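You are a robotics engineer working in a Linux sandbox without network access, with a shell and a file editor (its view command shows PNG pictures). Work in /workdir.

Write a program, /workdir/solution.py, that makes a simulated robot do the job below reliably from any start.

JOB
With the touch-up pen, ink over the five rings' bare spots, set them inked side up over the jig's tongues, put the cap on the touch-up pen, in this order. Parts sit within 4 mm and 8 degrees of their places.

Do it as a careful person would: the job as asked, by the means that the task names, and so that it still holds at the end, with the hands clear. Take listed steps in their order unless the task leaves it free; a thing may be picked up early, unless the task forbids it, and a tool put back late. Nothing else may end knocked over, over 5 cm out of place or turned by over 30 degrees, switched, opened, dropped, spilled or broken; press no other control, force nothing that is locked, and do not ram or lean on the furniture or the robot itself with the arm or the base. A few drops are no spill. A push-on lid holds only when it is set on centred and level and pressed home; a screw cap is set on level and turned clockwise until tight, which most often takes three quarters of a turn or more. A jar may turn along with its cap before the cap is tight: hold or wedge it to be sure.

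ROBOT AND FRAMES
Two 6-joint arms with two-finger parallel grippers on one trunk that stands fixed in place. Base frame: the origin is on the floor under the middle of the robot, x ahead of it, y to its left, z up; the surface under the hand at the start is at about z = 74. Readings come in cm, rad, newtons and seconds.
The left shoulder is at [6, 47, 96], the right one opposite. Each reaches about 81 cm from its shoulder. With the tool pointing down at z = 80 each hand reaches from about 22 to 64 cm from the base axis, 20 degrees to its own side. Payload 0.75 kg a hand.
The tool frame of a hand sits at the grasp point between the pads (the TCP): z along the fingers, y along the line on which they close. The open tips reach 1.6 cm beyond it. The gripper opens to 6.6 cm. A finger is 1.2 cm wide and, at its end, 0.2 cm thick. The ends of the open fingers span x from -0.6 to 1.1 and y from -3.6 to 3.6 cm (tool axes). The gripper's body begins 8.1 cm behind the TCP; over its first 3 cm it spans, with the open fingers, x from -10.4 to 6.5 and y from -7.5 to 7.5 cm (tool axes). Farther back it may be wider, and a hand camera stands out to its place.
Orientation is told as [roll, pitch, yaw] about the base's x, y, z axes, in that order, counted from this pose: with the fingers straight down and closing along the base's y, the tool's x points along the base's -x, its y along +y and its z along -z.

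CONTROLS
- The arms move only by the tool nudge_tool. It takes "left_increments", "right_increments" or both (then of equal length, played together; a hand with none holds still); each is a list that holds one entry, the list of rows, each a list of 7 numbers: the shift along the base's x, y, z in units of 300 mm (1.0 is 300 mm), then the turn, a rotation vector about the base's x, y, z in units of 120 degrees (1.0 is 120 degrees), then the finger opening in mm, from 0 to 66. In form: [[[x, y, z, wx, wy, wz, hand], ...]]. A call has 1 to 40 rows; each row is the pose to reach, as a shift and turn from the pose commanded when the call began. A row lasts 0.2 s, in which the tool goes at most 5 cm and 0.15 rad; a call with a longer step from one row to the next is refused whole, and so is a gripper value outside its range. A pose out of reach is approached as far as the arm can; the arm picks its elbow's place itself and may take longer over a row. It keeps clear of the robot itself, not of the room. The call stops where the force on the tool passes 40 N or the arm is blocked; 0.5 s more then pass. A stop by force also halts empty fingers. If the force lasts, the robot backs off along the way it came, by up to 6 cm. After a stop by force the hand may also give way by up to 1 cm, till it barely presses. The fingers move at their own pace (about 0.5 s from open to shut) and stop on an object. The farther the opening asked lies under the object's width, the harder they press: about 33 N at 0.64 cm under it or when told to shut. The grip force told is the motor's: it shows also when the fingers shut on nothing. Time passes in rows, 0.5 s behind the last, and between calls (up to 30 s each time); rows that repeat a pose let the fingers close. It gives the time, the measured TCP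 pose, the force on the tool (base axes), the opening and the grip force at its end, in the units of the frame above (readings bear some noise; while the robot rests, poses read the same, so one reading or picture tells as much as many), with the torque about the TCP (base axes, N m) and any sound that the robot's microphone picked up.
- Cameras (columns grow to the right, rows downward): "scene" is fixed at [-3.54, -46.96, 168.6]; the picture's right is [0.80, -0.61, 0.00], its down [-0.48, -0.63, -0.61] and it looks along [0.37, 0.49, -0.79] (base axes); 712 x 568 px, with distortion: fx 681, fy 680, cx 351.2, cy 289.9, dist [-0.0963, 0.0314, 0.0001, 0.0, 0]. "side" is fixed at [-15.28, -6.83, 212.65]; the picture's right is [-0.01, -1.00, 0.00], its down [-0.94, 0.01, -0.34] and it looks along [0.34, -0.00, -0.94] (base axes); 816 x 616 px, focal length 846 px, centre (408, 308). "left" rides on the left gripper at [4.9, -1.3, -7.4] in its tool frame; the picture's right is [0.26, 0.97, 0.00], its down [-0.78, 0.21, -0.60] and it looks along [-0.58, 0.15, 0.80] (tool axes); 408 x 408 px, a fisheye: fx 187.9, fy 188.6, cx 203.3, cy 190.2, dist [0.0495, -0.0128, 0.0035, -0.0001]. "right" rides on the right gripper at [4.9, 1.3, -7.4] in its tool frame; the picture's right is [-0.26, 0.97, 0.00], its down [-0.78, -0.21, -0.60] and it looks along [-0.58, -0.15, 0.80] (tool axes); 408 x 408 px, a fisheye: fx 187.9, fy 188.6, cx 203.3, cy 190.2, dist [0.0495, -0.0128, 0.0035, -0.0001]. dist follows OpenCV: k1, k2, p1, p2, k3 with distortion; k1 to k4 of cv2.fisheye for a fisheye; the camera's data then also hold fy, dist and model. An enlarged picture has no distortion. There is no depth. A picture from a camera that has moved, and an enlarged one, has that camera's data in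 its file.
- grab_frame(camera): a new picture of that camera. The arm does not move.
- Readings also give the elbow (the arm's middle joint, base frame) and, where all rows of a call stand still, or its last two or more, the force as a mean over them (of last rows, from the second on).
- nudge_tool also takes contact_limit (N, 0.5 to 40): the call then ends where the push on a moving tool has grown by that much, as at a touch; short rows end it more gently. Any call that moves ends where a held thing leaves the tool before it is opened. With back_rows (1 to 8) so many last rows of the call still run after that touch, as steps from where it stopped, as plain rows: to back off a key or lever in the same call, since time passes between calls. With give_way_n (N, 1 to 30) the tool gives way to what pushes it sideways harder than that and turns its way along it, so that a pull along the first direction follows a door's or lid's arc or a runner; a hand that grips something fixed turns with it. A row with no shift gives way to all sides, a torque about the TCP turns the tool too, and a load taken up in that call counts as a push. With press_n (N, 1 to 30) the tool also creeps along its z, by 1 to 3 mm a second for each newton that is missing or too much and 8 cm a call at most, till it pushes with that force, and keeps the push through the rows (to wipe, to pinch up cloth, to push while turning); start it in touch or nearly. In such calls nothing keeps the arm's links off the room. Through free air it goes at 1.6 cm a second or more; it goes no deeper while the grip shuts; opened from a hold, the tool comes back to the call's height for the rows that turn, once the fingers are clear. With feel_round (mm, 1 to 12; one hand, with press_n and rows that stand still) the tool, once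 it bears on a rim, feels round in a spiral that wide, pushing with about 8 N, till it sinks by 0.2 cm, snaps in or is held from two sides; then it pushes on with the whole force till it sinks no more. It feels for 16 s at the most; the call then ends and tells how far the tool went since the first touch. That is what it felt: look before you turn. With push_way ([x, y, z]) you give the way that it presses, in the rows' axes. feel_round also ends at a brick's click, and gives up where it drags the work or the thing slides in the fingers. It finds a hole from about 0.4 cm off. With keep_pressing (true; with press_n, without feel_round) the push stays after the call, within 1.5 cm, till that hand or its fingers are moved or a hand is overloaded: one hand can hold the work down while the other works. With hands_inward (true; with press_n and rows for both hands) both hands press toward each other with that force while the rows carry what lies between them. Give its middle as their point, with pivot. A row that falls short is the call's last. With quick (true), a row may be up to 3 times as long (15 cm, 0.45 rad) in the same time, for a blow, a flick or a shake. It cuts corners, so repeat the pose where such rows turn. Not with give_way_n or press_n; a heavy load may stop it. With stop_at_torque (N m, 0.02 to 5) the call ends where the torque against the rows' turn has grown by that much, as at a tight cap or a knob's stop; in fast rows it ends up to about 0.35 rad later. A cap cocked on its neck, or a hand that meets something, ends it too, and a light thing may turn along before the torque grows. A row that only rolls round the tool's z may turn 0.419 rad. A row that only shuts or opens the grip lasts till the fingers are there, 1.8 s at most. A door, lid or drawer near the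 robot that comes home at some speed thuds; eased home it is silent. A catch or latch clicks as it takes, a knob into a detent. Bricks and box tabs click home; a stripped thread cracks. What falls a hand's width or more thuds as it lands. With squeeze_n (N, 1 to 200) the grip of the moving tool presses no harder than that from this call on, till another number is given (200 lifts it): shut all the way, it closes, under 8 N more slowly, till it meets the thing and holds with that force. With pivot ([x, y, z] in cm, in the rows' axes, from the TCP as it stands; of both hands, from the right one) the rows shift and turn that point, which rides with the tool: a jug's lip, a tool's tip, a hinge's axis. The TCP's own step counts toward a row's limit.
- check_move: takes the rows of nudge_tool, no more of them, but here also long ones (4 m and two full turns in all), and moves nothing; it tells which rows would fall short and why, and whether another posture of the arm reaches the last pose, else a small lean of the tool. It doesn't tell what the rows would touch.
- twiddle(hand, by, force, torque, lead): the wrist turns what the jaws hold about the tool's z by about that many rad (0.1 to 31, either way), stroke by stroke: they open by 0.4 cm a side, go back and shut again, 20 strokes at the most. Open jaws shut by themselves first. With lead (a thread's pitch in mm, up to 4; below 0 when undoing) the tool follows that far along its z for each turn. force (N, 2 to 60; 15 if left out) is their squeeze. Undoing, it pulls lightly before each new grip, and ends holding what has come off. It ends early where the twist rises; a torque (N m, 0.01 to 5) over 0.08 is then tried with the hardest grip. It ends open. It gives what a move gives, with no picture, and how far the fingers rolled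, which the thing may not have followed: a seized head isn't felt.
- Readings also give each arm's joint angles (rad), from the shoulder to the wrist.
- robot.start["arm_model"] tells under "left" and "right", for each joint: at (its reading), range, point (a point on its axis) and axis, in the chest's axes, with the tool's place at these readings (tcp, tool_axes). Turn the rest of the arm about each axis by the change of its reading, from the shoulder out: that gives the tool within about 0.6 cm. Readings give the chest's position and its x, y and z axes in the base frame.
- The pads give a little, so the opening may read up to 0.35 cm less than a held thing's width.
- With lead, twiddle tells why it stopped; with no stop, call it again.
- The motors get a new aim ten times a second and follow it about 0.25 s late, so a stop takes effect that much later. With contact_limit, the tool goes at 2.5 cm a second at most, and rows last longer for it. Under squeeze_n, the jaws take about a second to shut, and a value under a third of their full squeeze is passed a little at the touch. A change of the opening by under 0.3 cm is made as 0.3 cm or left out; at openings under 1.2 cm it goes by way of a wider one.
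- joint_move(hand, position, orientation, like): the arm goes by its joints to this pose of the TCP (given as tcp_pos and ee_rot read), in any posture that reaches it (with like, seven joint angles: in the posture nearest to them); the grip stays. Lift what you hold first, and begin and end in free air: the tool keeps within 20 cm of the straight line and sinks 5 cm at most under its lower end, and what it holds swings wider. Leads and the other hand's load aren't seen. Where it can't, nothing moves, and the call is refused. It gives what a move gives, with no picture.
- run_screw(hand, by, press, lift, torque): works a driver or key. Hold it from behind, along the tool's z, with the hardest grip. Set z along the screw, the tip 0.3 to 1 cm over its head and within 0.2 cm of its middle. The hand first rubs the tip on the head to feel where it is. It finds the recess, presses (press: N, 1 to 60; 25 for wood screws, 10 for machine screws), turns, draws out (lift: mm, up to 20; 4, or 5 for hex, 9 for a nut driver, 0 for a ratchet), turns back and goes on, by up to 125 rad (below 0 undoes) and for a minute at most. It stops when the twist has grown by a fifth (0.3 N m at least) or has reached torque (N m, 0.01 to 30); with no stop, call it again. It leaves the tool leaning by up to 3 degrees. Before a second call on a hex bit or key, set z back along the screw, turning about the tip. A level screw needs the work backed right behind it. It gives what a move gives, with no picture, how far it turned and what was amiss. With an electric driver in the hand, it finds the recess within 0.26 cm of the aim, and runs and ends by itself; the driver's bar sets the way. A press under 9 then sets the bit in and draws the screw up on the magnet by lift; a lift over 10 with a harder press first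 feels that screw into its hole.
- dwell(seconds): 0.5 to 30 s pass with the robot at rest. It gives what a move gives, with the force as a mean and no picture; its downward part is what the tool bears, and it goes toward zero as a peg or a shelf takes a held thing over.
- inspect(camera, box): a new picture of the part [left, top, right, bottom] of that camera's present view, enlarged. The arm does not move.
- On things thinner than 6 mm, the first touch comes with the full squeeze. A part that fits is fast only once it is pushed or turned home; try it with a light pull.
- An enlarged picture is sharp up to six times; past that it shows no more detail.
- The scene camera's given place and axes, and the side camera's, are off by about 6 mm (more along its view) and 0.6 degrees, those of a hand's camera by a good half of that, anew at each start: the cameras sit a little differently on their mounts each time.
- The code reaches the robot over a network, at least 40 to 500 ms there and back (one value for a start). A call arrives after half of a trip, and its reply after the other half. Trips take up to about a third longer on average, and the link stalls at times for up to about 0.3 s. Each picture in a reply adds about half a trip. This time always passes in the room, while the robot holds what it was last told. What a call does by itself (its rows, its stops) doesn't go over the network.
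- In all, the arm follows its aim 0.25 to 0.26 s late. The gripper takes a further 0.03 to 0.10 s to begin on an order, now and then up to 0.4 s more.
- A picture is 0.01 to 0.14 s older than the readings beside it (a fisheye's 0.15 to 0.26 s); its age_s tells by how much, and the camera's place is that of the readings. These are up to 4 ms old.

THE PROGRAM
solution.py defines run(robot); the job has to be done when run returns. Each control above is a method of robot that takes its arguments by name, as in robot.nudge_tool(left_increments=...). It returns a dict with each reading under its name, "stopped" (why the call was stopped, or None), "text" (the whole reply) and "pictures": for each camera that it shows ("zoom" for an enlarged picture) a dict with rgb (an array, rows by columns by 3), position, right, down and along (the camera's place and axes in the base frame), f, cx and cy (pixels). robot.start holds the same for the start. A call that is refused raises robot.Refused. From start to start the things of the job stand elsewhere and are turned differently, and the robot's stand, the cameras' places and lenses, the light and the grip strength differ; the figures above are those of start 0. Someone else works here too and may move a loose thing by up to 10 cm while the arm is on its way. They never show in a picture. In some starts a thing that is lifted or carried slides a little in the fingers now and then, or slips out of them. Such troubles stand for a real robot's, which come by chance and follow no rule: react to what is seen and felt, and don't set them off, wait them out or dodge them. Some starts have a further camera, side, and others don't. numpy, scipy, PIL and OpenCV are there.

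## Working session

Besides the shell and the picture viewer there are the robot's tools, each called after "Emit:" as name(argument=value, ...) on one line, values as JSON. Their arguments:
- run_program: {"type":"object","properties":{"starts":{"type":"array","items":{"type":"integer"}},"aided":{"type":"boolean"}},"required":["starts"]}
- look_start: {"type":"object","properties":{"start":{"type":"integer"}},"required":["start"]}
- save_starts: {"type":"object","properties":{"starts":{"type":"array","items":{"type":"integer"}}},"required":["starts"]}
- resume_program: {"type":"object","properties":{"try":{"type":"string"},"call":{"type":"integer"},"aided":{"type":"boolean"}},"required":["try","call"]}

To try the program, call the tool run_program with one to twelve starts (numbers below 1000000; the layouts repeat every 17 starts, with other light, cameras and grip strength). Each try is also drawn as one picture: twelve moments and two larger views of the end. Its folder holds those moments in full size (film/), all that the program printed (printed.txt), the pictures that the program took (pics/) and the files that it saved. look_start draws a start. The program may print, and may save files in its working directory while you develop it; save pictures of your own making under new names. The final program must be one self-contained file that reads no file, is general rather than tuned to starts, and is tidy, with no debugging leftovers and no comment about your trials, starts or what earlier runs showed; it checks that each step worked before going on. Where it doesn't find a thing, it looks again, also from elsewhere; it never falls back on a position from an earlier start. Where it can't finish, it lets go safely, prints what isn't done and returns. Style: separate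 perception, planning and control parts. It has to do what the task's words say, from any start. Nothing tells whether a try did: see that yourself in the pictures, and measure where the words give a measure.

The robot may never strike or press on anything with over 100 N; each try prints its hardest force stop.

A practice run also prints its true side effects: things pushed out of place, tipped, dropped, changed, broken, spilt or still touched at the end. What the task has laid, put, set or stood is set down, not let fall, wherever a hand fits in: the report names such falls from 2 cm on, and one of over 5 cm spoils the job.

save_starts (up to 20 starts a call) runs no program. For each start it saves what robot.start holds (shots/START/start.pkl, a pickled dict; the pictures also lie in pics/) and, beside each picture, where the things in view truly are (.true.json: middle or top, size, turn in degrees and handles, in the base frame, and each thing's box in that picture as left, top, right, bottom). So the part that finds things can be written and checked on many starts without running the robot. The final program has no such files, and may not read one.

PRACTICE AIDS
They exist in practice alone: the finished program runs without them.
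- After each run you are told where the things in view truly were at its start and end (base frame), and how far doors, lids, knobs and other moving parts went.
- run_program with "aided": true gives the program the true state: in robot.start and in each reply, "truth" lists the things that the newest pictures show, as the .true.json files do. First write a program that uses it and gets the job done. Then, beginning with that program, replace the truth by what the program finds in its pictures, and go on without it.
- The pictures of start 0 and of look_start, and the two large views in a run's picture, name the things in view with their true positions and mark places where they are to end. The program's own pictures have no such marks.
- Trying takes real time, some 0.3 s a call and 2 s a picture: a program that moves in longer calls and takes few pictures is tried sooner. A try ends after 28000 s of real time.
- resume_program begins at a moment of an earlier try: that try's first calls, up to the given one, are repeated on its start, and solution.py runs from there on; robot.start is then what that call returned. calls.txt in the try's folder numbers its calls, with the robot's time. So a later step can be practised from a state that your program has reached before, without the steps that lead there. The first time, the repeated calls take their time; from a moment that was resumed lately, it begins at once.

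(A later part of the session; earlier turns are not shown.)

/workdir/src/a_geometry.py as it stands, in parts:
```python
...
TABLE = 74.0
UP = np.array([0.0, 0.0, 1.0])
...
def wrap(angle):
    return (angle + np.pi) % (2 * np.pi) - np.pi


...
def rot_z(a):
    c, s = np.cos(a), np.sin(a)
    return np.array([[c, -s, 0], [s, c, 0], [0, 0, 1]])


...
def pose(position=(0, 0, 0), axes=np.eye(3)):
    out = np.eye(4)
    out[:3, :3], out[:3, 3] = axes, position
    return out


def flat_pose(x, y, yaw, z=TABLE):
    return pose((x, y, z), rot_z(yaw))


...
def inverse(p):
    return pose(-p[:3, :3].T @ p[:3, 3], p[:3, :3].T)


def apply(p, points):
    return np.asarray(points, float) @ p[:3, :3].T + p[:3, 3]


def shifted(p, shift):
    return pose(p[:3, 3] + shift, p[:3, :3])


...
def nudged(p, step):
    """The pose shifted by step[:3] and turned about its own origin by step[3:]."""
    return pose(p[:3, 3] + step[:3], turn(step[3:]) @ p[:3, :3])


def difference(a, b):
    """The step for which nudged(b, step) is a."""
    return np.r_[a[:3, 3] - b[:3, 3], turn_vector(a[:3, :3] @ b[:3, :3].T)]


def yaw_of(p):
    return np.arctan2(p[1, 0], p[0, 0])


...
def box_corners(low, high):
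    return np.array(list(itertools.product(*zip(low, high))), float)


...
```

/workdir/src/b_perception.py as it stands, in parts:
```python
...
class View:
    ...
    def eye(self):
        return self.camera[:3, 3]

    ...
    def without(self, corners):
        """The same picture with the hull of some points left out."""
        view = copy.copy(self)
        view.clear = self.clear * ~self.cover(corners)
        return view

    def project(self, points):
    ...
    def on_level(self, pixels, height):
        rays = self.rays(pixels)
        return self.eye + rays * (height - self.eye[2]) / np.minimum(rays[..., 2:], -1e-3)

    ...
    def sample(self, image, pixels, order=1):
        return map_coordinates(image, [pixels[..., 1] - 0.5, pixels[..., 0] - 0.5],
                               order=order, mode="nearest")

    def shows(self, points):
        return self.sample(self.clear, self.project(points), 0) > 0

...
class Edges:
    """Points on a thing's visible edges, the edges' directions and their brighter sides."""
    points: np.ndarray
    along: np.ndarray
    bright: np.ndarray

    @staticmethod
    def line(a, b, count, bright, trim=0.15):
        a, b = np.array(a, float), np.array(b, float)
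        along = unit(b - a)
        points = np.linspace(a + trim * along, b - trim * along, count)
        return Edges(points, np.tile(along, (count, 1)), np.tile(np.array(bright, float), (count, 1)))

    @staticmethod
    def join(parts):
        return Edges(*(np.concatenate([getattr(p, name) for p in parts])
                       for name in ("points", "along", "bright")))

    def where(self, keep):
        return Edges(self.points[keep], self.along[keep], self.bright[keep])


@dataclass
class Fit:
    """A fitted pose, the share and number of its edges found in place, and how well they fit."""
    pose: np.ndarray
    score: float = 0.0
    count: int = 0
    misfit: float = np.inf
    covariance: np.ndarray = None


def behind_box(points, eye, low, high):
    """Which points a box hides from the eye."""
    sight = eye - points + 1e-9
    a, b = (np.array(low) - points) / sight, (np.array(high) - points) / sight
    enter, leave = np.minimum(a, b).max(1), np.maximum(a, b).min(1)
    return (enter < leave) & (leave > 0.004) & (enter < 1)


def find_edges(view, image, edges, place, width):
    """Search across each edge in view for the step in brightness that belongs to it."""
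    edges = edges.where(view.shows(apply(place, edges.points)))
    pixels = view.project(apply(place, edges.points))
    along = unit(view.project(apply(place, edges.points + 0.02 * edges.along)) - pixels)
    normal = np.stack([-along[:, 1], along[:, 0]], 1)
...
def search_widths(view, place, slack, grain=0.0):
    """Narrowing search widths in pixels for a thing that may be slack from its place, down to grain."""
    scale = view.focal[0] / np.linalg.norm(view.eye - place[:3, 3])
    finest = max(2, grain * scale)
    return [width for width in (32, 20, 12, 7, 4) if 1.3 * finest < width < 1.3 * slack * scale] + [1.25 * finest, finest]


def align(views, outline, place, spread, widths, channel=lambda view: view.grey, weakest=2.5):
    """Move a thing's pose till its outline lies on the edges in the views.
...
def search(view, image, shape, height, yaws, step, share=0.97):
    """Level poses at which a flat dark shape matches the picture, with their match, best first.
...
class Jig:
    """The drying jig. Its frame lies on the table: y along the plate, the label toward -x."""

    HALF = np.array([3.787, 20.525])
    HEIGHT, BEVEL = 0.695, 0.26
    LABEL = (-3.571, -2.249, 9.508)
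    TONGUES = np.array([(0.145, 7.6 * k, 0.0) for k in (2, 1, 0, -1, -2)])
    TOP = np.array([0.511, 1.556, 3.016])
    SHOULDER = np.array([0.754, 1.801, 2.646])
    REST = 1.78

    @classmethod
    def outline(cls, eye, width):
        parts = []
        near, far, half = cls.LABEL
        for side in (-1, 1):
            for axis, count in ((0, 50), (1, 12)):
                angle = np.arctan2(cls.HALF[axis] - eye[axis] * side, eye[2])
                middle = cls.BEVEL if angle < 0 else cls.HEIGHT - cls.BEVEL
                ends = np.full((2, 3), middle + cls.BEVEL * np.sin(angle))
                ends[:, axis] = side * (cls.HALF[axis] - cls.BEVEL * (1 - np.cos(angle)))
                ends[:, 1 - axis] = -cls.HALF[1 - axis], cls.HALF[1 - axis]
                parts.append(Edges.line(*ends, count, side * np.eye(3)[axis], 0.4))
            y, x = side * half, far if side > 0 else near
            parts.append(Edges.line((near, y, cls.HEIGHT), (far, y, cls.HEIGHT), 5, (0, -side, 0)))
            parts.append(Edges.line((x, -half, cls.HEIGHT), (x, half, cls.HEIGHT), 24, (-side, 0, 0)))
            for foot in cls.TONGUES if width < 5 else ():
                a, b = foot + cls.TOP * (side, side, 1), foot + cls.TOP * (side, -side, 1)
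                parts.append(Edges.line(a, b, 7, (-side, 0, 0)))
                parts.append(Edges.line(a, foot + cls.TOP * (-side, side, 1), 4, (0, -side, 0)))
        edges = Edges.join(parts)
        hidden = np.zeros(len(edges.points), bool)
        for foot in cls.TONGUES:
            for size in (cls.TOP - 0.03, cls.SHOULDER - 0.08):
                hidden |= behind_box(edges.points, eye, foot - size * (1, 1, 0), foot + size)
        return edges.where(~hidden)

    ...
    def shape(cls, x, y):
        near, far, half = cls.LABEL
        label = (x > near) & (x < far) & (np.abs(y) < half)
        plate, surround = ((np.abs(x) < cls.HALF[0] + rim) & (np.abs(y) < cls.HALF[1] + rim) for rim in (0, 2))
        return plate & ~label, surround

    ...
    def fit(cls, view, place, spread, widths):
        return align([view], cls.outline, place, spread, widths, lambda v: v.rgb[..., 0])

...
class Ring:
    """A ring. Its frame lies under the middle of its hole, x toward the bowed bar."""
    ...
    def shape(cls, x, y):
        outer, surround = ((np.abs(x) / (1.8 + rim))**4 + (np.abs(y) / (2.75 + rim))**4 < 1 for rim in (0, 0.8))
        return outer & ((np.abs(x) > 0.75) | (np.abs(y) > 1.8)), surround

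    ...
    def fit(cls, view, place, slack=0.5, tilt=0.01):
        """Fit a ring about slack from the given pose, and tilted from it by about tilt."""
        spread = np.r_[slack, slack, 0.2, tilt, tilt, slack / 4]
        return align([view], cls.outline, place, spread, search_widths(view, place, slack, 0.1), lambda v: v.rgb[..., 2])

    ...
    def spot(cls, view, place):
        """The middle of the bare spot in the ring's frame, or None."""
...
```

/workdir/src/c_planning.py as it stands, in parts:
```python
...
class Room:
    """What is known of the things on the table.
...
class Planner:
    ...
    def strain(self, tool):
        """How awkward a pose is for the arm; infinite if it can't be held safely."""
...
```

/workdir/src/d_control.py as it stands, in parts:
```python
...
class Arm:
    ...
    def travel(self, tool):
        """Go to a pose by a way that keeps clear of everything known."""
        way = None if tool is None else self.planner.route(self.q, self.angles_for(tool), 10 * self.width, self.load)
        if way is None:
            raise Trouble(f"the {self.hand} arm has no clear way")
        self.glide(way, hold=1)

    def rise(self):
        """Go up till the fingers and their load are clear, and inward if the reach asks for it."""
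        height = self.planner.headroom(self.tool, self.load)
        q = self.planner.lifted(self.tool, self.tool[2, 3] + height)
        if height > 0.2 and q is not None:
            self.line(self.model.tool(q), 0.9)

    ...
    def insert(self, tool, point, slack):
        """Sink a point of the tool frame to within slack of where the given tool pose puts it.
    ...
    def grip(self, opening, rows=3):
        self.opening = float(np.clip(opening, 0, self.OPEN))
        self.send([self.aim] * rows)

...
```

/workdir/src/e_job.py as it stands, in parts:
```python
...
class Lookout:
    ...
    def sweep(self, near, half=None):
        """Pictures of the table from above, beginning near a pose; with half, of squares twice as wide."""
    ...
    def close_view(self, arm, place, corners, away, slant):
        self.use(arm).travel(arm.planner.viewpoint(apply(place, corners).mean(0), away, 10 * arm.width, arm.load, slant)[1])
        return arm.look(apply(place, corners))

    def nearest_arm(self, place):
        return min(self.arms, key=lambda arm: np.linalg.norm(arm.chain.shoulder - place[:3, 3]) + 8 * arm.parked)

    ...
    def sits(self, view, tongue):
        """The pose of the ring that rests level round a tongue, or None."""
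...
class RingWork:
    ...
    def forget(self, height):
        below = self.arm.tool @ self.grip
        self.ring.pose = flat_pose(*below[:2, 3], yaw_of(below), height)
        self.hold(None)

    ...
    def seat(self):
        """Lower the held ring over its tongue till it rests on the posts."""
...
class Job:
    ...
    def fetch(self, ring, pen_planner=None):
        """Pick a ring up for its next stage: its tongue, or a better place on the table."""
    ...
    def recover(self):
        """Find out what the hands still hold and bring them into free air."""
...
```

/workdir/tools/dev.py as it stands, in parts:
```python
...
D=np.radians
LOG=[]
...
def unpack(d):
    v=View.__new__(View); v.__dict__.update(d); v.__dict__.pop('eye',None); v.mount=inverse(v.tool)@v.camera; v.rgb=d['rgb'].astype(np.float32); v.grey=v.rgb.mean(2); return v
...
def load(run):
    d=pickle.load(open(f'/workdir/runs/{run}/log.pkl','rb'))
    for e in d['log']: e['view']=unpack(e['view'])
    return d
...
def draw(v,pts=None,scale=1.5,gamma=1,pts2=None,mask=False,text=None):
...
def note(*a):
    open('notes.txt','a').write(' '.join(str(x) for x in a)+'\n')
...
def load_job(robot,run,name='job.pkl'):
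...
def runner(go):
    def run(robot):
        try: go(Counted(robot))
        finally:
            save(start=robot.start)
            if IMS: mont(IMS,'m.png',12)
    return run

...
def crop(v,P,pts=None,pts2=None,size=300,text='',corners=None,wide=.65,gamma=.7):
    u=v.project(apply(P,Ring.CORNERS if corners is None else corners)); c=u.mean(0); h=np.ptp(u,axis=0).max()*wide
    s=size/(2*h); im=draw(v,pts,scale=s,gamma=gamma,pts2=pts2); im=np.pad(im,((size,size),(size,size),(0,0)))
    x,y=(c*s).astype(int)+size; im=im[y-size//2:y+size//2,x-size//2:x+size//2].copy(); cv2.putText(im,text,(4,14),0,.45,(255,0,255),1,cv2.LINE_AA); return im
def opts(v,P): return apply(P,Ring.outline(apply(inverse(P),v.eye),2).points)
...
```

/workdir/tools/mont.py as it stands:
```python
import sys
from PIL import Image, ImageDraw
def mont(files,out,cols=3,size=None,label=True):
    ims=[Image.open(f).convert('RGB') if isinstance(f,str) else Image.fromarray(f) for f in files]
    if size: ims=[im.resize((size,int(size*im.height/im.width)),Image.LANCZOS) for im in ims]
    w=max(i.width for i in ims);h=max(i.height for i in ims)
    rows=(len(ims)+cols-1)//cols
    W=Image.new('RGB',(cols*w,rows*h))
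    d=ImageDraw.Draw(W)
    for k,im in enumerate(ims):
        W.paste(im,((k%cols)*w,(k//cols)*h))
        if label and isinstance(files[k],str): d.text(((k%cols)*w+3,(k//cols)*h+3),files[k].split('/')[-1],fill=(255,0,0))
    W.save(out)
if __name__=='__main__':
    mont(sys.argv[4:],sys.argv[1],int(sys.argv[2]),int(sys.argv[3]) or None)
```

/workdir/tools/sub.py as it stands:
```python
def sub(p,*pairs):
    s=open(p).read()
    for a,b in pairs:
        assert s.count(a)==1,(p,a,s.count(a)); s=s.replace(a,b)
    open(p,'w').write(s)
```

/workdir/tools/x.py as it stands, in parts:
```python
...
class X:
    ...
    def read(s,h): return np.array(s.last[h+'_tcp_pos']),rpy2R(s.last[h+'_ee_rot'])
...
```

View /tmp/m.png

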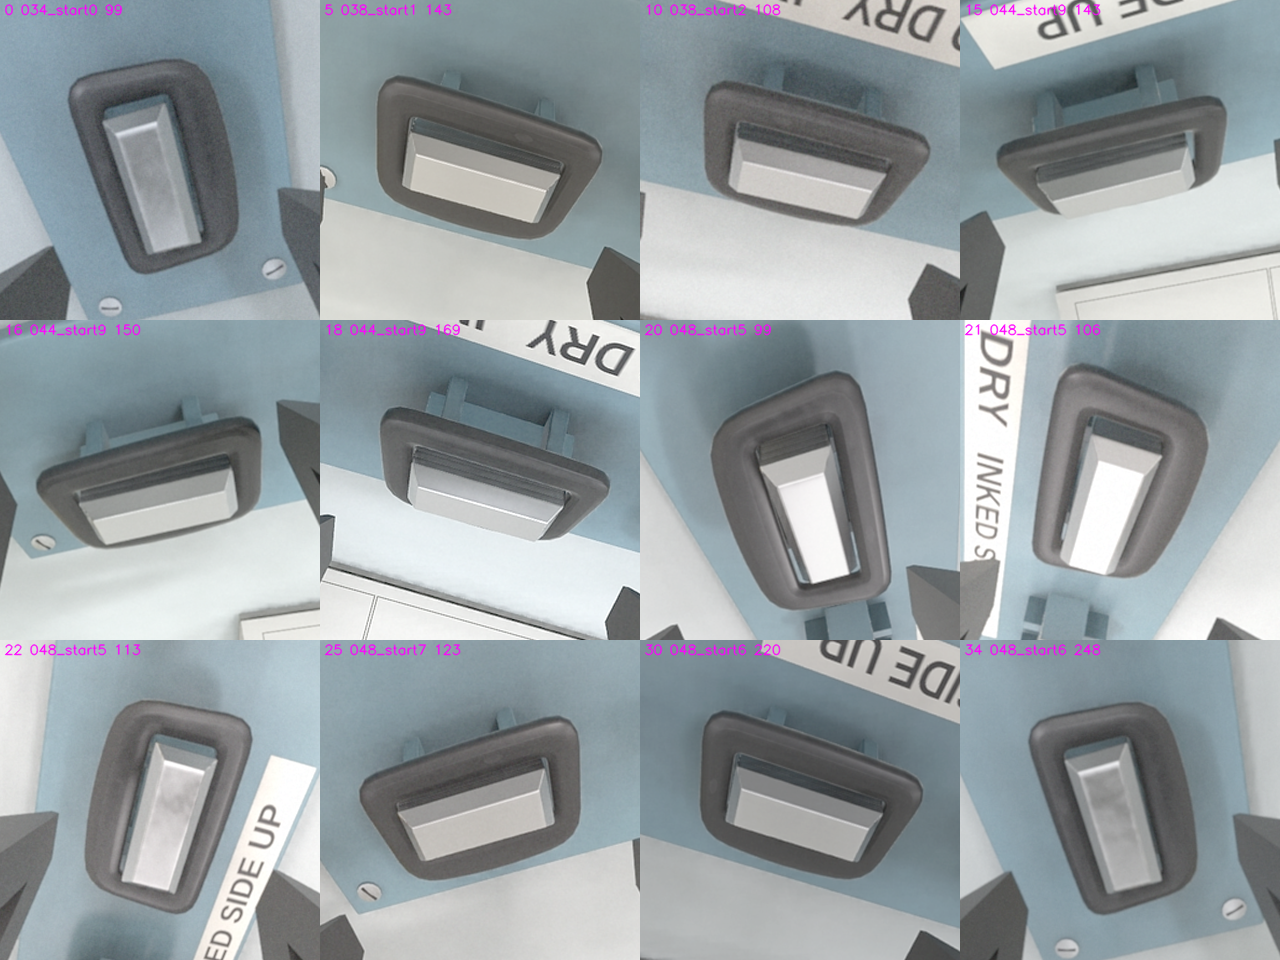

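```bash
cd /workdir && cat > /tmp/e3.py <<'E'
import sys; sys.path.insert(0,'tools')
from sub import sub
sub('src/b_perception.py',
('''    @classmethod
    def detect(cls, view, height=TABLE):
''','''    @classmethod
    def round_tongue(cls, view, seat):
        """The best fit of a ring round a tongue: on its seat, or hanging aslant or level above it."""
        def outline(eye, width):
            edges = cls.outline(eye, width)
            return edges.where((np.abs(edges.points[:, :2]) > cls.HOLE + 0.35).any(1))

        view = view.without(apply(seat, Jig.TONGUE))
        fits = []
        for rise, *slant in ((0, 0, 0), (0.8, 0, 0), (0.45, 0.24, 0), (0.45, -0.24, 0), (0.4, 0, 0.3), (0.4, 0, -0.3)):
            guess = seat @ nudged(np.eye(4), np.r_[0, 0, rise, slant, 0])
            fits.append(align([view], outline, guess, (0.15, 0.15, 0.25, 0.08, 0.08, 0.04),
                              search_widths(view, guess, 0.3, 0.1), lambda v: v.rgb[..., 2]))
        return min(fits, key=lambda fit: fit.misfit)

    @classmethod
    def detect(cls, view, height=TABLE):
'''),
('''    REST = 1.78
''','''    REST = 1.78
    # Corners of what stands over a seated ring, from its underside.
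    TONGUE = np.r_[box_corners(SHOULDER * (-1, -1, 0) + 2.2 * UP, SHOULDER), box_corners(TOP * (-1, -1, 1), TOP)] - REST * UP
'''))
E
python /tmp/e3.py; cat > /tmp/s3.py <<'E'
import sys,glob,re; sys.path.insert(0,'tools')
from dev import *
S=pickle.load(open('/tmp/sits.pkl','rb')); ims=[]
for n,s in enumerate(S):
    v=unpack(s['view']); room=Room(jig=s['jig']); seat=room.seat(s['t'])
    out=[]
    for flip in (0,):
        f=Ring.round_tongue(v,seat); m=difference(inverse(seat)@f.pose,np.eye(4))
        print(n,'%.2f %d %.2f'%(f.score,f.count,f.misfit),np.round(m*[10,10,10,57,57,57],1),'top %.1f'%(10*apply(inverse(seat)@f.pose,Ring.CORNERS*(1,1,0))[:,2].max()),apply(inverse(seat),v.eye))
    if n in (0,5,15,16,18,20,21,25): ims.append(crop(v,seat,opts(v,f.pose),None,size=320,text='%d'%n,gamma=.55))
mont(ims,'/tmp/m.png',4)
E
python /tmp/s3.py
```

```text
0 1.00 78 0.12 [ 0.1 -0.2  0.9 -0.1 -0.4 -0. ] top 1.1 [ 1.34  4.34 12.42]
1 0.99 77 0.27 [ 0.6  0.1  0.8 -0.1  0.7 -1.4] top 1.1 [-7.81 -1.38 10.34]
2 1.00 78 0.12 [-0.2  2.4  0.6  0.   0.2 -0.8] top 0.6 [-1.09 -5.7  11.24]
3 1.00 78 0.10 [-0.4  0.3  0.3 -0.4 -0.7  0.2] top 0.7 [ 1.57 -4.71 12.43]
4 1.00 78 0.11 [ 0.7 -1.6  0.9  0.3 -0.2  0.4] top 1.1 [-1.07  4.89 12.74]
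5 1.00 78 0.14 [ 0.3 -0.3  1.1  0.   0.6 -0.9] top 1.2 [-6.35 -0.72 10.27]
6 1.00 78 0.10 [-0.9 -1.6  0.   0.1 -0.   0.2] top 0.1 [-0.89  3.78 12.51]
7 1.00 78 0.10 [-0.1 -1.2  0.1  0.  -0.  -0.1] top 0.1 [-1.13  4.51 12.14]
8 1.00 78 0.11 [-0.6 -1.4 -0.3  0.1  0.   1. ] top -0.2 [-1.27  6.08 10.81]
9 1.00 78 0.11 [ 0.1 -0.3 -0.9  0.   0.1 -0.1] top -0.9 [-1.37  4.37 12.14]
10 1.00 78 0.15 [-0.2  1.2 -0.4  0.1  0.6 -1. ] top -0.2 [-7.93 -1.42  9.02]
11 1.00 71 0.18 [-0.6 -1.  -1.3  0.1 -0.  -0.1] top -1.2 [-1.58  7.52  8.82]
12 1.00 78 0.11 [ 0.9 -1.8  0.6  0.1  0.  -0.4] top 0.7 [-1.32  4.23 11.98]
13 1.00 78 0.10 [-0.7  0.7  0.4 -0.1 -0.6  0.4] top 0.6 [ 1.5  -4.23 11.83]
14 1.00 78 0.13 [-0.1 -1.2 -0.5  0.   0.   0.4] top -0.5 [-1.31  6.09 10.34]
15 1.00 60 0.13 [-0.   0.2 -0.   0.1  0.9 -1.8] top 0.3 [-9.49  1.59  6.99]
16 1.00 78 0.12 [ 1.6 -0.8  1.   0.1  0.5  1.9] top 1.2 [-7.94  1.16  7.87]
17 0.99 77 0.17 [ 0.  -0.2  0.7  0.1  0.1 -0.1] top 0.8 [-7.93 -1.67  9.55]
18 1.00 60 0.12 [-0.2  1.  -0.4  0.2  0.4 -0.9] top -0.2 [-10.19  -0.95   7.2 ]
19 1.00 78 0.20 [ 1.1  0.2  0.8 -0.   0.6  0.1] top 1.0 [-6.93 -1.09 10.25]
20 0.96 75 0.28 [ 0.2  1.4  5.  13.7  0.2 -0.4] top 11.5 [-0.8  -8.15  9.74]
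21 1.00 73 0.14 [-0.8 -0.3 -1.   0.1  0.1  0.9] top -0.9 [-1.08  8.05  9.8 ]
22 1.00 78 0.12 [-0.3  0.6 -1.  -0.2 -0.1 -0.3] top -0.8 [ 1.12 -3.89 12.53]
23 1.00 78 0.11 [-0.3  0.2 -1.  -0.2 -0.2 -0.1] top -0.8 [ 1.5  -4.19 12.57]
24 1.00 78 0.17 [-0.5  1.5 -1.   0.1  0.  -0.6] top -1.0 [ 1.53 -7.71  9.88]
25 1.00 78 0.13 [ 1.1 -0.2  0.   0.1  0.7  0.4] top 0.2 [-6.24  0.98 10.9 ]
26 1.00 78 0.12 [ 0.5 -0.7 -0.6  0.3 -0.2 -0.2] top -0.4 [-1.1   5.01 12.37]
27 1.00 78 0.16 [ 0.1 -0.7 -0.5 -0.  -0.2  0. ] top -0.5 [-1.55  6.78 10.25]
28 1.00 78 0.13 [-1.2 -1.6 -1.2  0.1  0.   0.8] top -1.2 [-1.43  4.48 11.99]
29 1.00 78 0.15 [-1.1 -1.  -0.5 -0.   0.  -0.1] top -0.5 [-1.71  6.37 10.81]
30 1.00 78 0.12 [ 0.  -0.1  0.6 -0.1  0.8 -0.4] top 0.8 [-6.09 -0.99 10.62]
31 1.00 78 0.11 [-0.8 -0.5 -0.4  0.3  0.1 -0.2] top -0.3 [-1.17  4.56 11.37]
32 1.00 78 0.10 [-0.5  0.1 -0.8  0.4  0.  -0.1] top -0.6 [-0.94  5.04 11.96]
33 1.00 78 0.12 [-0.2 -0.4  0.1  0.2 -0.2  0.6] top 0.3 [-1.11  6.37 10.64]
34 1.00 78 0.11 [-0.3 -0.9 -0.4 -0.1 -0.7 -0. ] top -0.1 [ 1.02  4.44 12.92]
```

```bash
cd /workdir && for r in $(ls -d runs/0[3-4]*); do if [ -f $r/notes.txt ]; then grep -h TROUBLE $r/notes.txt | sed 's/TROUBLE //' | cut -c1-170 | sort | uniq -c | sed "s|^|${r#runs/} |"; fi; done | cut -c1-200
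```

```text
034_start0       4 the pen did not go into its hole
038_start1       1 a ring is not where it was ['ink', 'draw', 'sight_ring']
038_start1       1 a ring is not where it was ['stage', 'fetch', 'pick', 'sight_lying']
038_start1       1 the left arm was stopped: stopped in row 1 (left hand): the force on the tool passed its limit at 40 N (the readings are from after the stop); the commanded pose is now t
038_start1       1 the left arm was stopped: stopped in row 10 (left hand): the held thing left the tool; the commanded pose is now the measured one ['deliver', 'set_down', 'travel', 'glide
038_start1       1 the left arm was stopped: stopped in row 9 (left hand): the held thing left the tool; the commanded pose is now the measured one ['deliver', 'set_down', 'travel', 'glide'
038_start2       1 the right arm was stopped: stopped in row 1 (right hand): the force on the tool passed its limit at 40 N (the readings are from after the stop); the commanded pose is now
038_start3       1 a pose is out of the right arm's reach ['ink', 'line', 'angles_for']
038_start3       3 a ring is not where it was ['ink', 'draw', 'sight_ring']
038_start3       1 a spot stays bare ['ink']
038_start3       2 the pen does not reach a ring ['ink']
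038_start3       2 the pen is not seen in the fingers ['ink', 'bare_rest', 'sight_ring', 'look']
038_start3       1 the pen is not seen in the fingers ['ink', 'draw', 'sight_ring', 'look']
038_start3       3 the pen is not seen in the fingers ['ink', 'sight_ring', 'look']
038_start3       1 the pen is not seen in the fingers ['stage', 'put_back', 'aim_at', 'look']
038_start4       3 a ring did not go down over its tongue ['deliver', 'seat']
038_start4       1 a ring is not where it was ['stage', 'fetch', 'pick', 'sight_lying']
038_start4      20 a ring is out of reach ['fetch']
038_start4       1 a spot stays bare ['ink']
041_start3       1 a ring is not where it was ['deliver', 'set_down', 'sight_lying']
041_start3       8 a ring was not found again ['find_ring_again']
041_start4       1 a ring is not where it was ['deliver', 'set_down', 'sight_lying']
041_start4       8 a ring was not found again ['find_ring_again']
041_start9       1 a move of the right arm was refused: row 2 steps farther than a row can; nothing moved ['find_ring_again', 'check_seat', 'close_view', 'travel', 'glide', 'follow', 'send'
041_start9       1 a move of the right arm was refused: row 23 steps farther than a row can; nothing moved ['find_ring_again', 'sweep', 'use', 'park', 'travel', 'glide', 'follow', 'send']
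041_start9       1 a move of the right arm was refused: row 5 steps farther than a row can; nothing moved ['find_ring_again', 'sweep', 'travel', 'glide', 'follow', 'send']
041_start9       1 a ring does not rest on its seat ['deliver', 'seat']
041_start9       3 a ring is not where it was ['fetch', 'pick', 'sight_lying']
041_start9       4 a ring was not found again ['find_ring_again']
041_start9       1 the right arm was stopped: stopped in row 14 (right hand): the force on the tool passed its limit at 41 N (the readings are from after the stop); the commanded pose is no
044_start3       1 a ring did not go down over its tongue ['deliver', 'seat']
044_start3       7 a ring was not found again ['find_ring_again']
044_start3       1 the left arm was stopped: stopped in row 6 (left hand): the held thing left the tool; the commanded pose is now the measured one ['recover', 'rise', 'line', 'glide', 'fol
044_start4       2 a ring is not where it was ['fetch', 'pick', 'sight_lying']
044_start4      27 a ring is out of reach ['fetch']
044_start4       2 the fingers did not get hold ['fetch', 'pick', 'pinch']
044_start9       1 a pose is out of the right arm's reach ['deliver', 'seat', 'settle', 'angles_for']
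044_start9       3 a ring did not go down over its tongue ['deliver', 'seat']
048_start4      31 a ring is not where it was ['fetch', 'pick', 'sight_lying']
048_start5       1 a ring is not where it was ['fetch', 'pick', 'sight_lying']
048_start5       1 the pen does not reach a ring ['ink']
048_start6       2 the pen did not go into its hole ['put_back']
048_start6      13 the pen does not reach a ring ['ink']
```

```bash
cd /workdir && grep STEP runs/048_start7/notes.txt | head -4; grep STEP runs/048_start5/notes.txt | head -3; cat > tools/exp.py <<'E'
from dev import *
import re
def go(robot):
    run_=open('/workdir/tools/run.txt').read().strip()
    job=load_job(robot,run_,'survey.pkl')
    room,hands,lookout=job.room,job.hands,job.lookout
    rng=np.random.default_rng(int(run_[-1]))
    for ring in room.rings:
        try:
            job.fetch(ring)
            arm=hands.arm
            for _ in range(20):
                P=room.seat(ring.tongue)@pose((rng.uniform(-3.5,1.5),rng.uniform(-3.5,3.5),rng.uniform(2.5,5)),rot_z(rng.uniform(-.6,.6)))
                if arm.planner.strain(P@inverse(hands.grip))<10: break
            arm.travel(P@inverse(hands.grip))
            hands.forget(TABLE); arm.grip(66,6); arm.rise()
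            p=ring.pose
            next(lookout.sweep(p))
            t=min([t for t in lookout.nearest_arm(p).last_truth+arm.last_truth if t['name']=='coated ring'],key=lambda t:np.linalg.norm(t['centre'][:2]-p[:2,3]))
            p=flat_pose(*t['centre'][:2],0)
            for slant in (.2,.5):
                v=lookout.close_view(lookout.nearest_arm(p),p,2*Ring.CORNERS,18,slant)
            note('DROP',apply(inverse(room.jig),P[:3,3]),apply(inverse(room.jig),t['centre']),t,len(LOG))
        except Trouble as e:
            note('TROUBLE',e); job.recover()
run=runner(go)
E
echo 048_start7 > tools/run.txt
```

```text
STEP survey t 0.0 look 0 call 0
STEP stage 4 t 204.4 look 41 call 89
STEP stage 0 t 204.4 look 41 call 89
STEP deliver t 222.6 look 44 call 106
STEP survey t 0.0 look 0 call 0
STEP stage 4 t 150.0 look 28 call 63
STEP stage 2 t 150.0 look 28 call 63
```

Emit:
resume_program(try="048_start7", call=89, aided=true)

```text
start 7: the program ran to its end; ended at 385 s after 116 calls; force stops 0; side effects: none; picture: runs/052_start7/film.png
truly, at the start (base frame, cm): touch-up pen middle [49.9, -22.7, 81.7], turned -56.0 degrees; drying jig middle [48.4, 9.0, 75.5], turned -90.0 degrees; coated ring middle [39.9, 18.9, 74.2], turned -36.0 degrees; coated ring middle [26.4, 6.3, 74.2], turned -116.0 degrees; coated ring middle [26.8, 29.3, 74.2], turned 132.0 degrees; coated ring middle [42.8, 39.0, 74.2], turned 18.0 degrees; coated ring middle [36.8, 0.5, 74.2], turned -33.0 degrees; pen cap middle [46.5, -17.6, 76.5], turned -56.0 degrees; pen holder middle [48.2, -20.0, 77.3], turned -56.0 degrees
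truly, at the end (base frame, cm): touch-up pen middle [49.9, -22.7, 81.7], turned -56.0 degrees; drying jig middle [48.4, 9.0, 75.5], turned -90.0 degrees; coated ring middle [45.0, 27.2, 74.8], turned -74.0 degrees; coated ring middle [53.0, 16.4, 75.8], turned -99.0 degrees; coated ring middle [44.8, 8.7, 74.8], turned -66.0 degrees; coated ring middle [42.8, 39.0, 74.2], turned 18.0 degrees; coated ring middle [48.7, -3.1, 76.3], turned -117.0 degrees; drying leaflet middle [72.3, 15.1, 87.3], turned -77.0 degrees; pen cap middle [46.5, -17.6, 76.5], turned -56.0 degrees; pen holder middle [48.2, -20.0, 77.3], turned -56.0 degrees; ring bundle middle [44.6, -59.0, 76.1], turned -75.0 degrees; tray left inner wall middle [42.6, -71.7, 74.1], turned to 0.0 degrees (shut 90.0, open 0.0); tray left front ear middle [33.5, -77.2, 74.1], turned to 0.0 degrees (shut 90.0, open 0.0); tray left outer wall middle [42.6, -77.3, 74.1], turned to 0.0 degrees (shut 90.0, open 0.0)
truly, parts that move: tray left inner wall turns from 90 (shut) to 0 (open) degrees: 0 at the start, 0 to 0 on the way, 0 at the end; tray left front ear turns from 90 (shut) to 0 (open) degrees: 0 at the start, 0 to 0 on the way, 0 at the end; tray left wall top turns from 90 (shut) to 0 (open) degrees: 0 at the start, 0 to 0 on the way, 0 at the end; tray left outer wall turns from 90 (shut) to 0 (open) degrees: 0 at the start, 0 to 0 on the way, 0 at the end
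```

```bash
cd /workdir && grep -E 'DROP|TROUBLE' runs/052_start7/notes.txt | cut -c1-330; echo 048_start5 > tools/run.txt
```

```text
DROP [ -0.23 -12.42   6.22] [ -0.72 -12.13   2.3 ] {'name': 'coated ring', 'centre': [48.7, -3.1, 76.3], 'size': [5.4, 3.5, 0.5], 'yaw': -117.0, 'tilt': 32, 'foot_top_z': [74.5, 78.2]} 6
DROP [-1.85 17.81  4.29] [-4.35 18.17  0.8 ] {'name': 'coated ring', 'centre': [45.0, 27.2, 74.8], 'size': [5.4, 3.5, 0.5], 'yaw': -74.0, 'tilt': 0, 'foot_top_z': [74.6, 75.1]} 12
TROUBLE a ring is not where it was
DROP [0.63 7.38 5.04] [3.63 7.36 1.8 ] {'name': 'coated ring', 'centre': [53.0, 16.4, 75.8], 'size': [5.4, 3.5, 0.5], 'yaw': -99.0, 'tilt': 90, 'foot_top_z': [73.8, 77.7]} 19
DROP [-2.08 -0.38  5.54] [-4.59 -0.32  0.8 ] {'name': 'coated ring', 'centre': [44.8, 8.7, 74.8], 'size': [5.4, 3.5, 0.5], 'yaw': -66.0, 'tilt': 0, 'foot_top_z': [74.6, 75.1]} 25
```

Emit:
resume_program(try="048_start5", call=63, aided=true)

```text
start 5: the program ran to its end; ended at 322 s after 115 calls; force stops 0; side effects: none; picture: runs/053_start5/film.png
truly, at the start (base frame, cm): touch-up pen middle [34.0, -22.4, 81.7], turned -74.0 degrees; drying jig middle [48.4, 14.0, 75.5], turned -90.0 degrees; coated ring middle [35.8, 33.3, 74.2], turned 127.0 degrees; coated ring middle [28.6, 17.0, 74.2], turned 176.0 degrees; coated ring middle [33.2, -8.5, 74.2], turned -12.0 degrees; coated ring middle [30.0, 6.5, 74.2], turned 142.0 degrees; coated ring middle [55.3, -13.9, 74.2], turned -147.0 degrees; pen holder middle [33.2, -19.2, 77.3], turned -74.0 degrees; pen cap middle [32.4, -16.4, 76.5], turned -74.0 degrees; ring bundle middle [44.6, -54.0, 76.1], turned -75.0 degrees; lot basket middle [74.6, -28.0, 77.5], turned -86.0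 degrees; drying leaflet middle [73.5, 10.0, 87.3], turned -100.0 degrees
truly, at the end (base frame, cm): touch-up pen middle [34.0, -22.4, 81.7], turned -74.0 degrees; drying jig middle [48.4, 14.0, 75.5], turned -90.0 degrees; coated ring middle [37.4, 40.6, 74.2], turned 124.0 degrees; coated ring middle [44.4, 23.4, 74.8], turned -76.0 degrees; coated ring middle [44.3, 14.4, 74.8], turned -104.0 degrees; coated ring middle [45.3, 9.9, 75.2], turned -116.0 degrees; coated ring middle [47.8, 1.0, 76.5], turned -102.0 degrees; ring bundle middle [44.6, -54.0, 76.1], turned -75.0 degrees; tray left inner wall middle [42.6, -66.7, 74.1], turned to 0.0 degrees (shut 90.0, open 0.0); tray left front ear middle [33.5, -72.2, 74.1], turned to 0.0 degrees (shut 90.0, open 0.0); tray left wall top middle [42.6, -69.5, 74.1], turned to 0.0 degrees (shut 90.0, open 0.0); tray left outer wall middle [42.6, -72.3, 74.1], turned to 0.0 degrees (shut 90.0, open 0.0); pen holder middle [33.2, -19.2, 77.3], turned -74.0 degrees; tray left back ear middle [51.6, -72.2, 74.1], turned to 0.0 degrees (shut 90.0, open 0.0); drying leaflet middle [73.5, 10.0, 87.3], turned -100.0 degrees
truly, parts that move: tray left inner wall turns from 90 (shut) to 0 (open) degrees: 0 at the start, 0 to 0 on the way, 0 at the end; tray left front ear turns from 90 (shut) to 0 (open) degrees: 0 at the start, 0 to 0 on the way, 0 at the end; tray left wall top turns from 90 (shut) to 0 (open) degrees: 0 at the start, 0 to 0 on the way, 0 at the end; tray left outer wall turns from 90 (shut) to 0 (open) degrees: 0 at the start, 0 to 0 on the way, 0 at the end; tray left back ear turns from 90 (shut) to 0 (open) degrees: 0 at the start, 0 to 0 on the way, 0 at the end
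```

```bash
cd /workdir && grep -E 'DROP|TROUBLE' runs/053_start5/notes.txt | cut -c1-330; cat > /tmp/d1.py <<'E'
import sys,glob,re; sys.path.insert(0,'tools')
from dev import *
ims=[]
for run in sys.argv[1:]:
    L=load(run)['log']
    for e in L:
        if e['tag'].endswith('go/close_view'): ims.append(draw(e['view'],scale=240/e['view'].rgb.shape[0],gamma=.7))
mont(ims,'/tmp/m.png',6)
E
python /tmp/d1.py 052_start7 053_start5
```

```text
DROP [  0.67 -13.04   5.57] [ -0.81 -12.18   2.5 ] {'name': 'coated ring', 'centre': [47.8, 1.0, 76.5], 'size': [5.4, 3.5, 0.5], 'yaw': -102.0, 'tilt': 51, 'foot_top_z': [74.4, 78.6]} 6
DROP [-3.09 -0.82  5.3 ] [-4.41  0.97  0.8 ] {'name': 'coated ring', 'centre': [44.4, 14.2, 74.8], 'size': [5.4, 3.5, 0.5], 'yaw': -103.0, 'tilt': 16, 'foot_top_z': [73.9, 75.7]} 12
DROP [-3.11 -4.11  5.91] [-3.44 -3.31  1.2 ] {'name': 'coated ring', 'centre': [45.3, 9.9, 75.2], 'size': [5.4, 3.5, 0.5], 'yaw': -116.0, 'tilt': 7, 'foot_top_z': [74.5, 75.8]} 18
DROP [-1.18 10.92  6.52] [-4.54 10.17  0.8 ] {'name': 'coated ring', 'centre': [44.4, 23.4, 74.8], 'size': [5.4, 3.5, 0.5], 'yaw': -76.0, 'tilt': 15, 'foot_top_z': [73.9, 75.7]} 24
TROUBLE a ring is not where it was
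```

View /tmp/m.png

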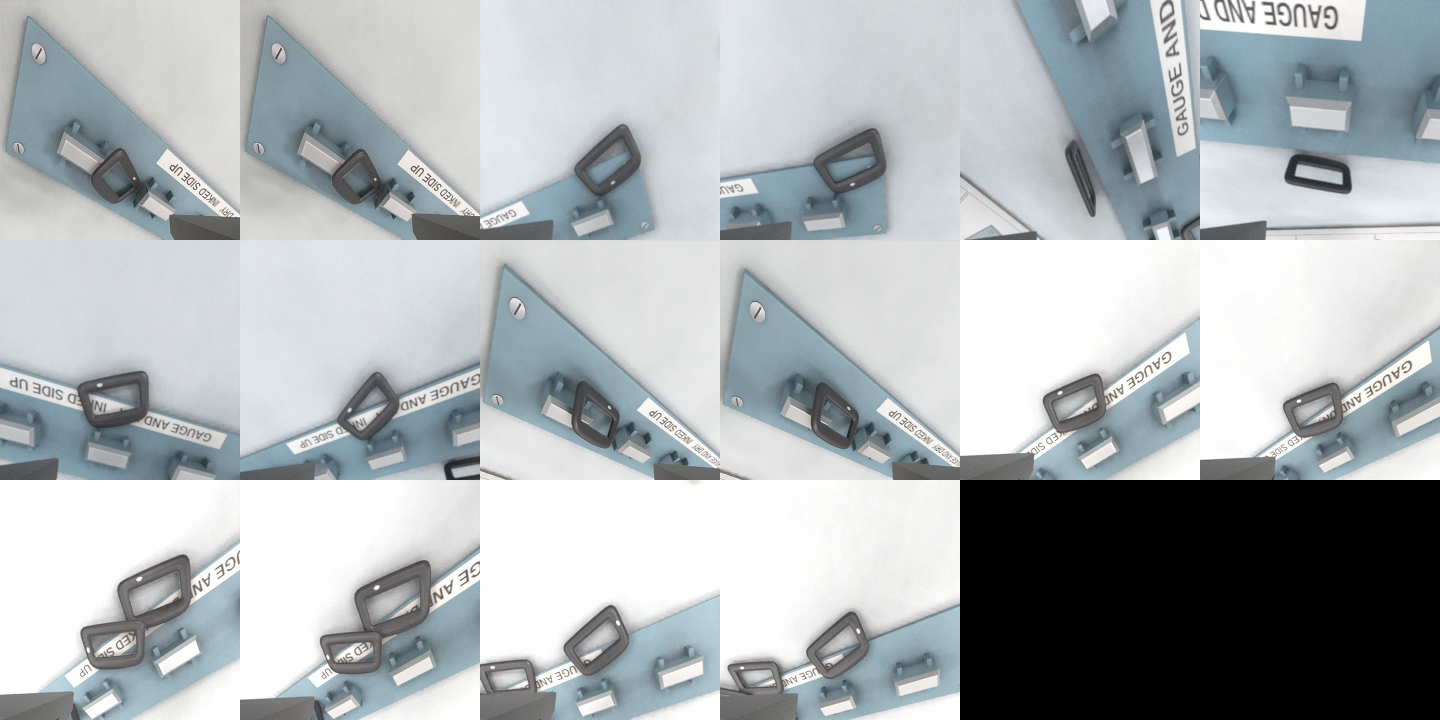

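```bash
cd /workdir && cat > /tmp/e4.py <<'E'
import sys; sys.path.insert(0,'tools')
from sub import sub
sub('src/b_perception.py',
('''    @classmethod
    def bare_metal(cls, view, place, brightness=0.4):
''','''    @staticmethod
    def shade(view):
        """The picture with all that is clearly brighter than a ring made alike."""
        blue = view.rgb[..., 2]
        return np.minimum(blue, 0.55 * np.percentile(blue[view.clear > 0], 85))

    @classmethod
    def dark_patches(cls, view):
        """Places of the dark patches that could be a ring, however it lies."""
        found = search(view, cls.shade(view), cls.shape, TABLE + 1.2, np.radians(np.arange(0, 180, 15)), 0.2, 0.7)
        return [place for _, place in found[:8]]

    @classmethod
    def detect_perched(cls, view, patch):
        """The best fit of a ring that lies aslant on something, where a dark patch shows."""
        shade = cv2.GaussianBlur(cls.shade(view), (0, 0), 0.12 * view.focal[0] / (view.eye[2] - TABLE))
        loop = np.r_[cls.HALF_OUTLINE, cls.HALF_OUTLINE[-2:0:-1] * (1, -1)] - (0.15, 0)
        bars, around = (np.c_[loop * scale, np.zeros(len(loop))] for scale in ((0.72, 0.83), (1.3, 1.2)))
        around = np.r_[around, np.linspace((0, -1.2, 0), (0, 1.2, 0), 9)]
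        shifts = np.array(list(itertools.product(np.arange(-1.2, 1.3, 0.3), np.arange(-1.2, 1.3, 0.3), [0])))
        pixel, found = view.project(patch[:3, 3] + 1.2 * UP), []
        for yaw, *slant in itertools.product(np.radians(np.arange(0, 180, 15)), *[np.arange(-0.9, 1, 0.3)] * 2):
            axes = Rotation.from_rotvec(np.r_[slant, 0]).as_matrix() @ rot_z(yaw)
            guess = pose(view.on_level(pixel, TABLE + 0.7 - (bars @ axes[2]).min()), axes)
            dark, bright = (view.sample(shade, view.project(apply(guess, points) + shifts[:, None])).mean(1)
                            for points in (bars, around))
            found.append(((bright - dark).max(), shifted(guess, shifts[(bright - dark).argmax()])))
        guesses = [guess @ pose(axes=rot_z(turn)) @ pose((-0.15, 0, -cls.THICK / 2))
                   for _, guess in sorted(found, key=lambda entry: -entry[0])[:10] for turn in (0, np.pi)]
        return min((cls.fit_perched(view, cls.fit_perched(view, guess).pose) for guess in guesses), key=lambda fit: fit.misfit)

    @classmethod
    def fit_perched(cls, view, place):
        return align([view], cls.outline, place, (0.5, 0.5, 0.8, 0.2, 0.2, 0.2), search_widths(view, place, 0.4, 0.1),
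                     lambda v: v.rgb[..., 2])

    @classmethod
    def bare_metal(cls, view, place, brightness=0.4):
'''))
E
python /tmp/e4.py; cat > /tmp/d2.py <<'E'
import sys,glob,re; sys.path.insert(0,'tools')
from dev import *
ims=[]
for run in sys.argv[1:]:
    L=load(run)['log']
    drops=[(eval(l[l.index('{'):l.index('}')+1]),int(l.split()[-1])) for l in open(f'runs/{run}/notes.txt') if l.startswith('DROP')]
    for t,n in drops:
        c=np.array(t['centre']); print(t['centre'],t['yaw'],t['tilt'])
        for e in L[n-3:n]:
            v=e['view']; t0=time.time()
            for o in e['truth']:
                if o['name']=='coated ring' and np.linalg.norm(o['centre']-c)>1: v=v.without(apply(flat_pose(*o['centre'][:2],D(o['yaw']+90),o['centre'][2]-.25),Ring.CORNERS))
            P=Ring.dark_patches(v); d=[np.linalg.norm(p[:2,3]-c[:2]) for p in P]
            if e is L[n-3]: print('  sweep',np.round(d,1)); continue
            if not P: print('  none'); continue
            f=Ring.detect_perched(v,P[np.argmin(d)])
            print('  ',np.round(d,1),'%.2f %d %.2f'%(f.score,f.count,f.misfit),np.round(10*(apply(f.pose,(.15,0,.25))-c)),'yaw %.0f tilt %.0f'%(np.degrees(wrap(yaw_of(f.pose)-np.pi/2)),np.degrees(np.arccos(f.pose[2,2]))),Ring.spot(v,f.pose),'%.1fs'%(time.time()-t0))
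            ims.append(crop(v,f.pose,opts(v,f.pose),size=240))
mont(ims,'/tmp/m.png',6)
E
python /tmp/d2.py 052_start7 053_start5
```

```text
[48.7, -3.1, 76.3] -117.0 32
  sweep [1.7]
   [1.5] 0.97 120 0.36 [11.  1. -2.] yaw -112 tilt 33 [-1.19  0.78  0.51] 1.1s
   [1.7] 0.97 120 0.34 [11.  2. -1.] yaw -111 tilt 32 [-1.19  0.78  0.51] 1.1s
[45.0, 27.2, 74.8] -74.0 0
  sweep [ 1.2 26.5 19.5 12.1]
   [1.] 0.99 123 0.16 [10.  1. -0.] yaw -74 tilt 1 [ 1.37 -0.51  0.51] 1.1s
   [0.9] 0.96 119 0.23 [10.  0. -1.] yaw -74 tilt 1 [ 1.37 -0.51  0.51] 1.0s
[53.0, 16.4, 75.8] -99.0 90
  sweep [16.1  8.7  8.6]
   [3.6] 0.47 58 1.16 [-34.   3.   8.] yaw -106 tilt 46 [ 1.62 -0.98  0.51] 1.1s
   [1.7] 0.60 75 0.82 [8. 2. 4.] yaw 74 tilt 12 None 1.0s
[44.8, 8.7, 74.8] -66.0 0
  sweep [1.  9.4 9.5]
   [1.] 0.98 121 0.21 [11.  0. -0.] yaw -65 tilt 1 [-1.19 -0.91  0.51] 1.1s
   [0.9] 0.92 114 0.28 [11. -0. -1.] yaw -65 tilt 1 [-1.2  -0.92  0.5 ] 1.0s
[47.8, 1.0, 76.5] -102.0 51
  sweep [0.9]
   [1.] 0.92 114 0.38 [ 3. -7. -1.] yaw -87 tilt 50 [-1.2   0.73  0.51] 0.9s
   [1.2] 0.90 112 0.41 [ 3. -7. -0.] yaw -87 tilt 50 [-1.2   0.73  0.51] 1.0s
[44.4, 14.2, 74.8] -103.0 16
  sweep [ 0.9 10.3  8.5 15.5]
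   [0.8 8.5] 0.98 121 0.23 [ 4. -8. -1.] yaw -105 tilt 15 [-1.19 -0.9   0.51] 1.1s
   [0.6] 0.99 123 0.14 [ 5. -8. -1.] yaw -105 tilt 16 [-1.19 -0.91  0.51] 1.1s
[45.3, 9.9, 75.2] -116.0 7
  sweep [ 0.8 19.4]
   [0.7] 0.96 113 0.23 [ 4. -9. -2.] yaw -116 tilt 7 [ 0.11 -2.25  0.5 ] 1.1s
   [0.6] 0.96 113 0.24 [ 4. -9. -2.] yaw -117 tilt 7 [ 0.11 -2.25  0.5 ] 1.1s
[44.4, 23.4, 74.8] -76.0 15
  sweep [0.9 7. ]
   [0.8] 0.99 123 0.21 [ 6. -8. -1.] yaw -76 tilt 15 [-0.09  2.25  0.51] 1.1s
   [0.7] 0.98 122 0.16 [ 6. -8. -1.] yaw -76 tilt 15 [-0.09  2.26  0.5 ] 1.1s
```

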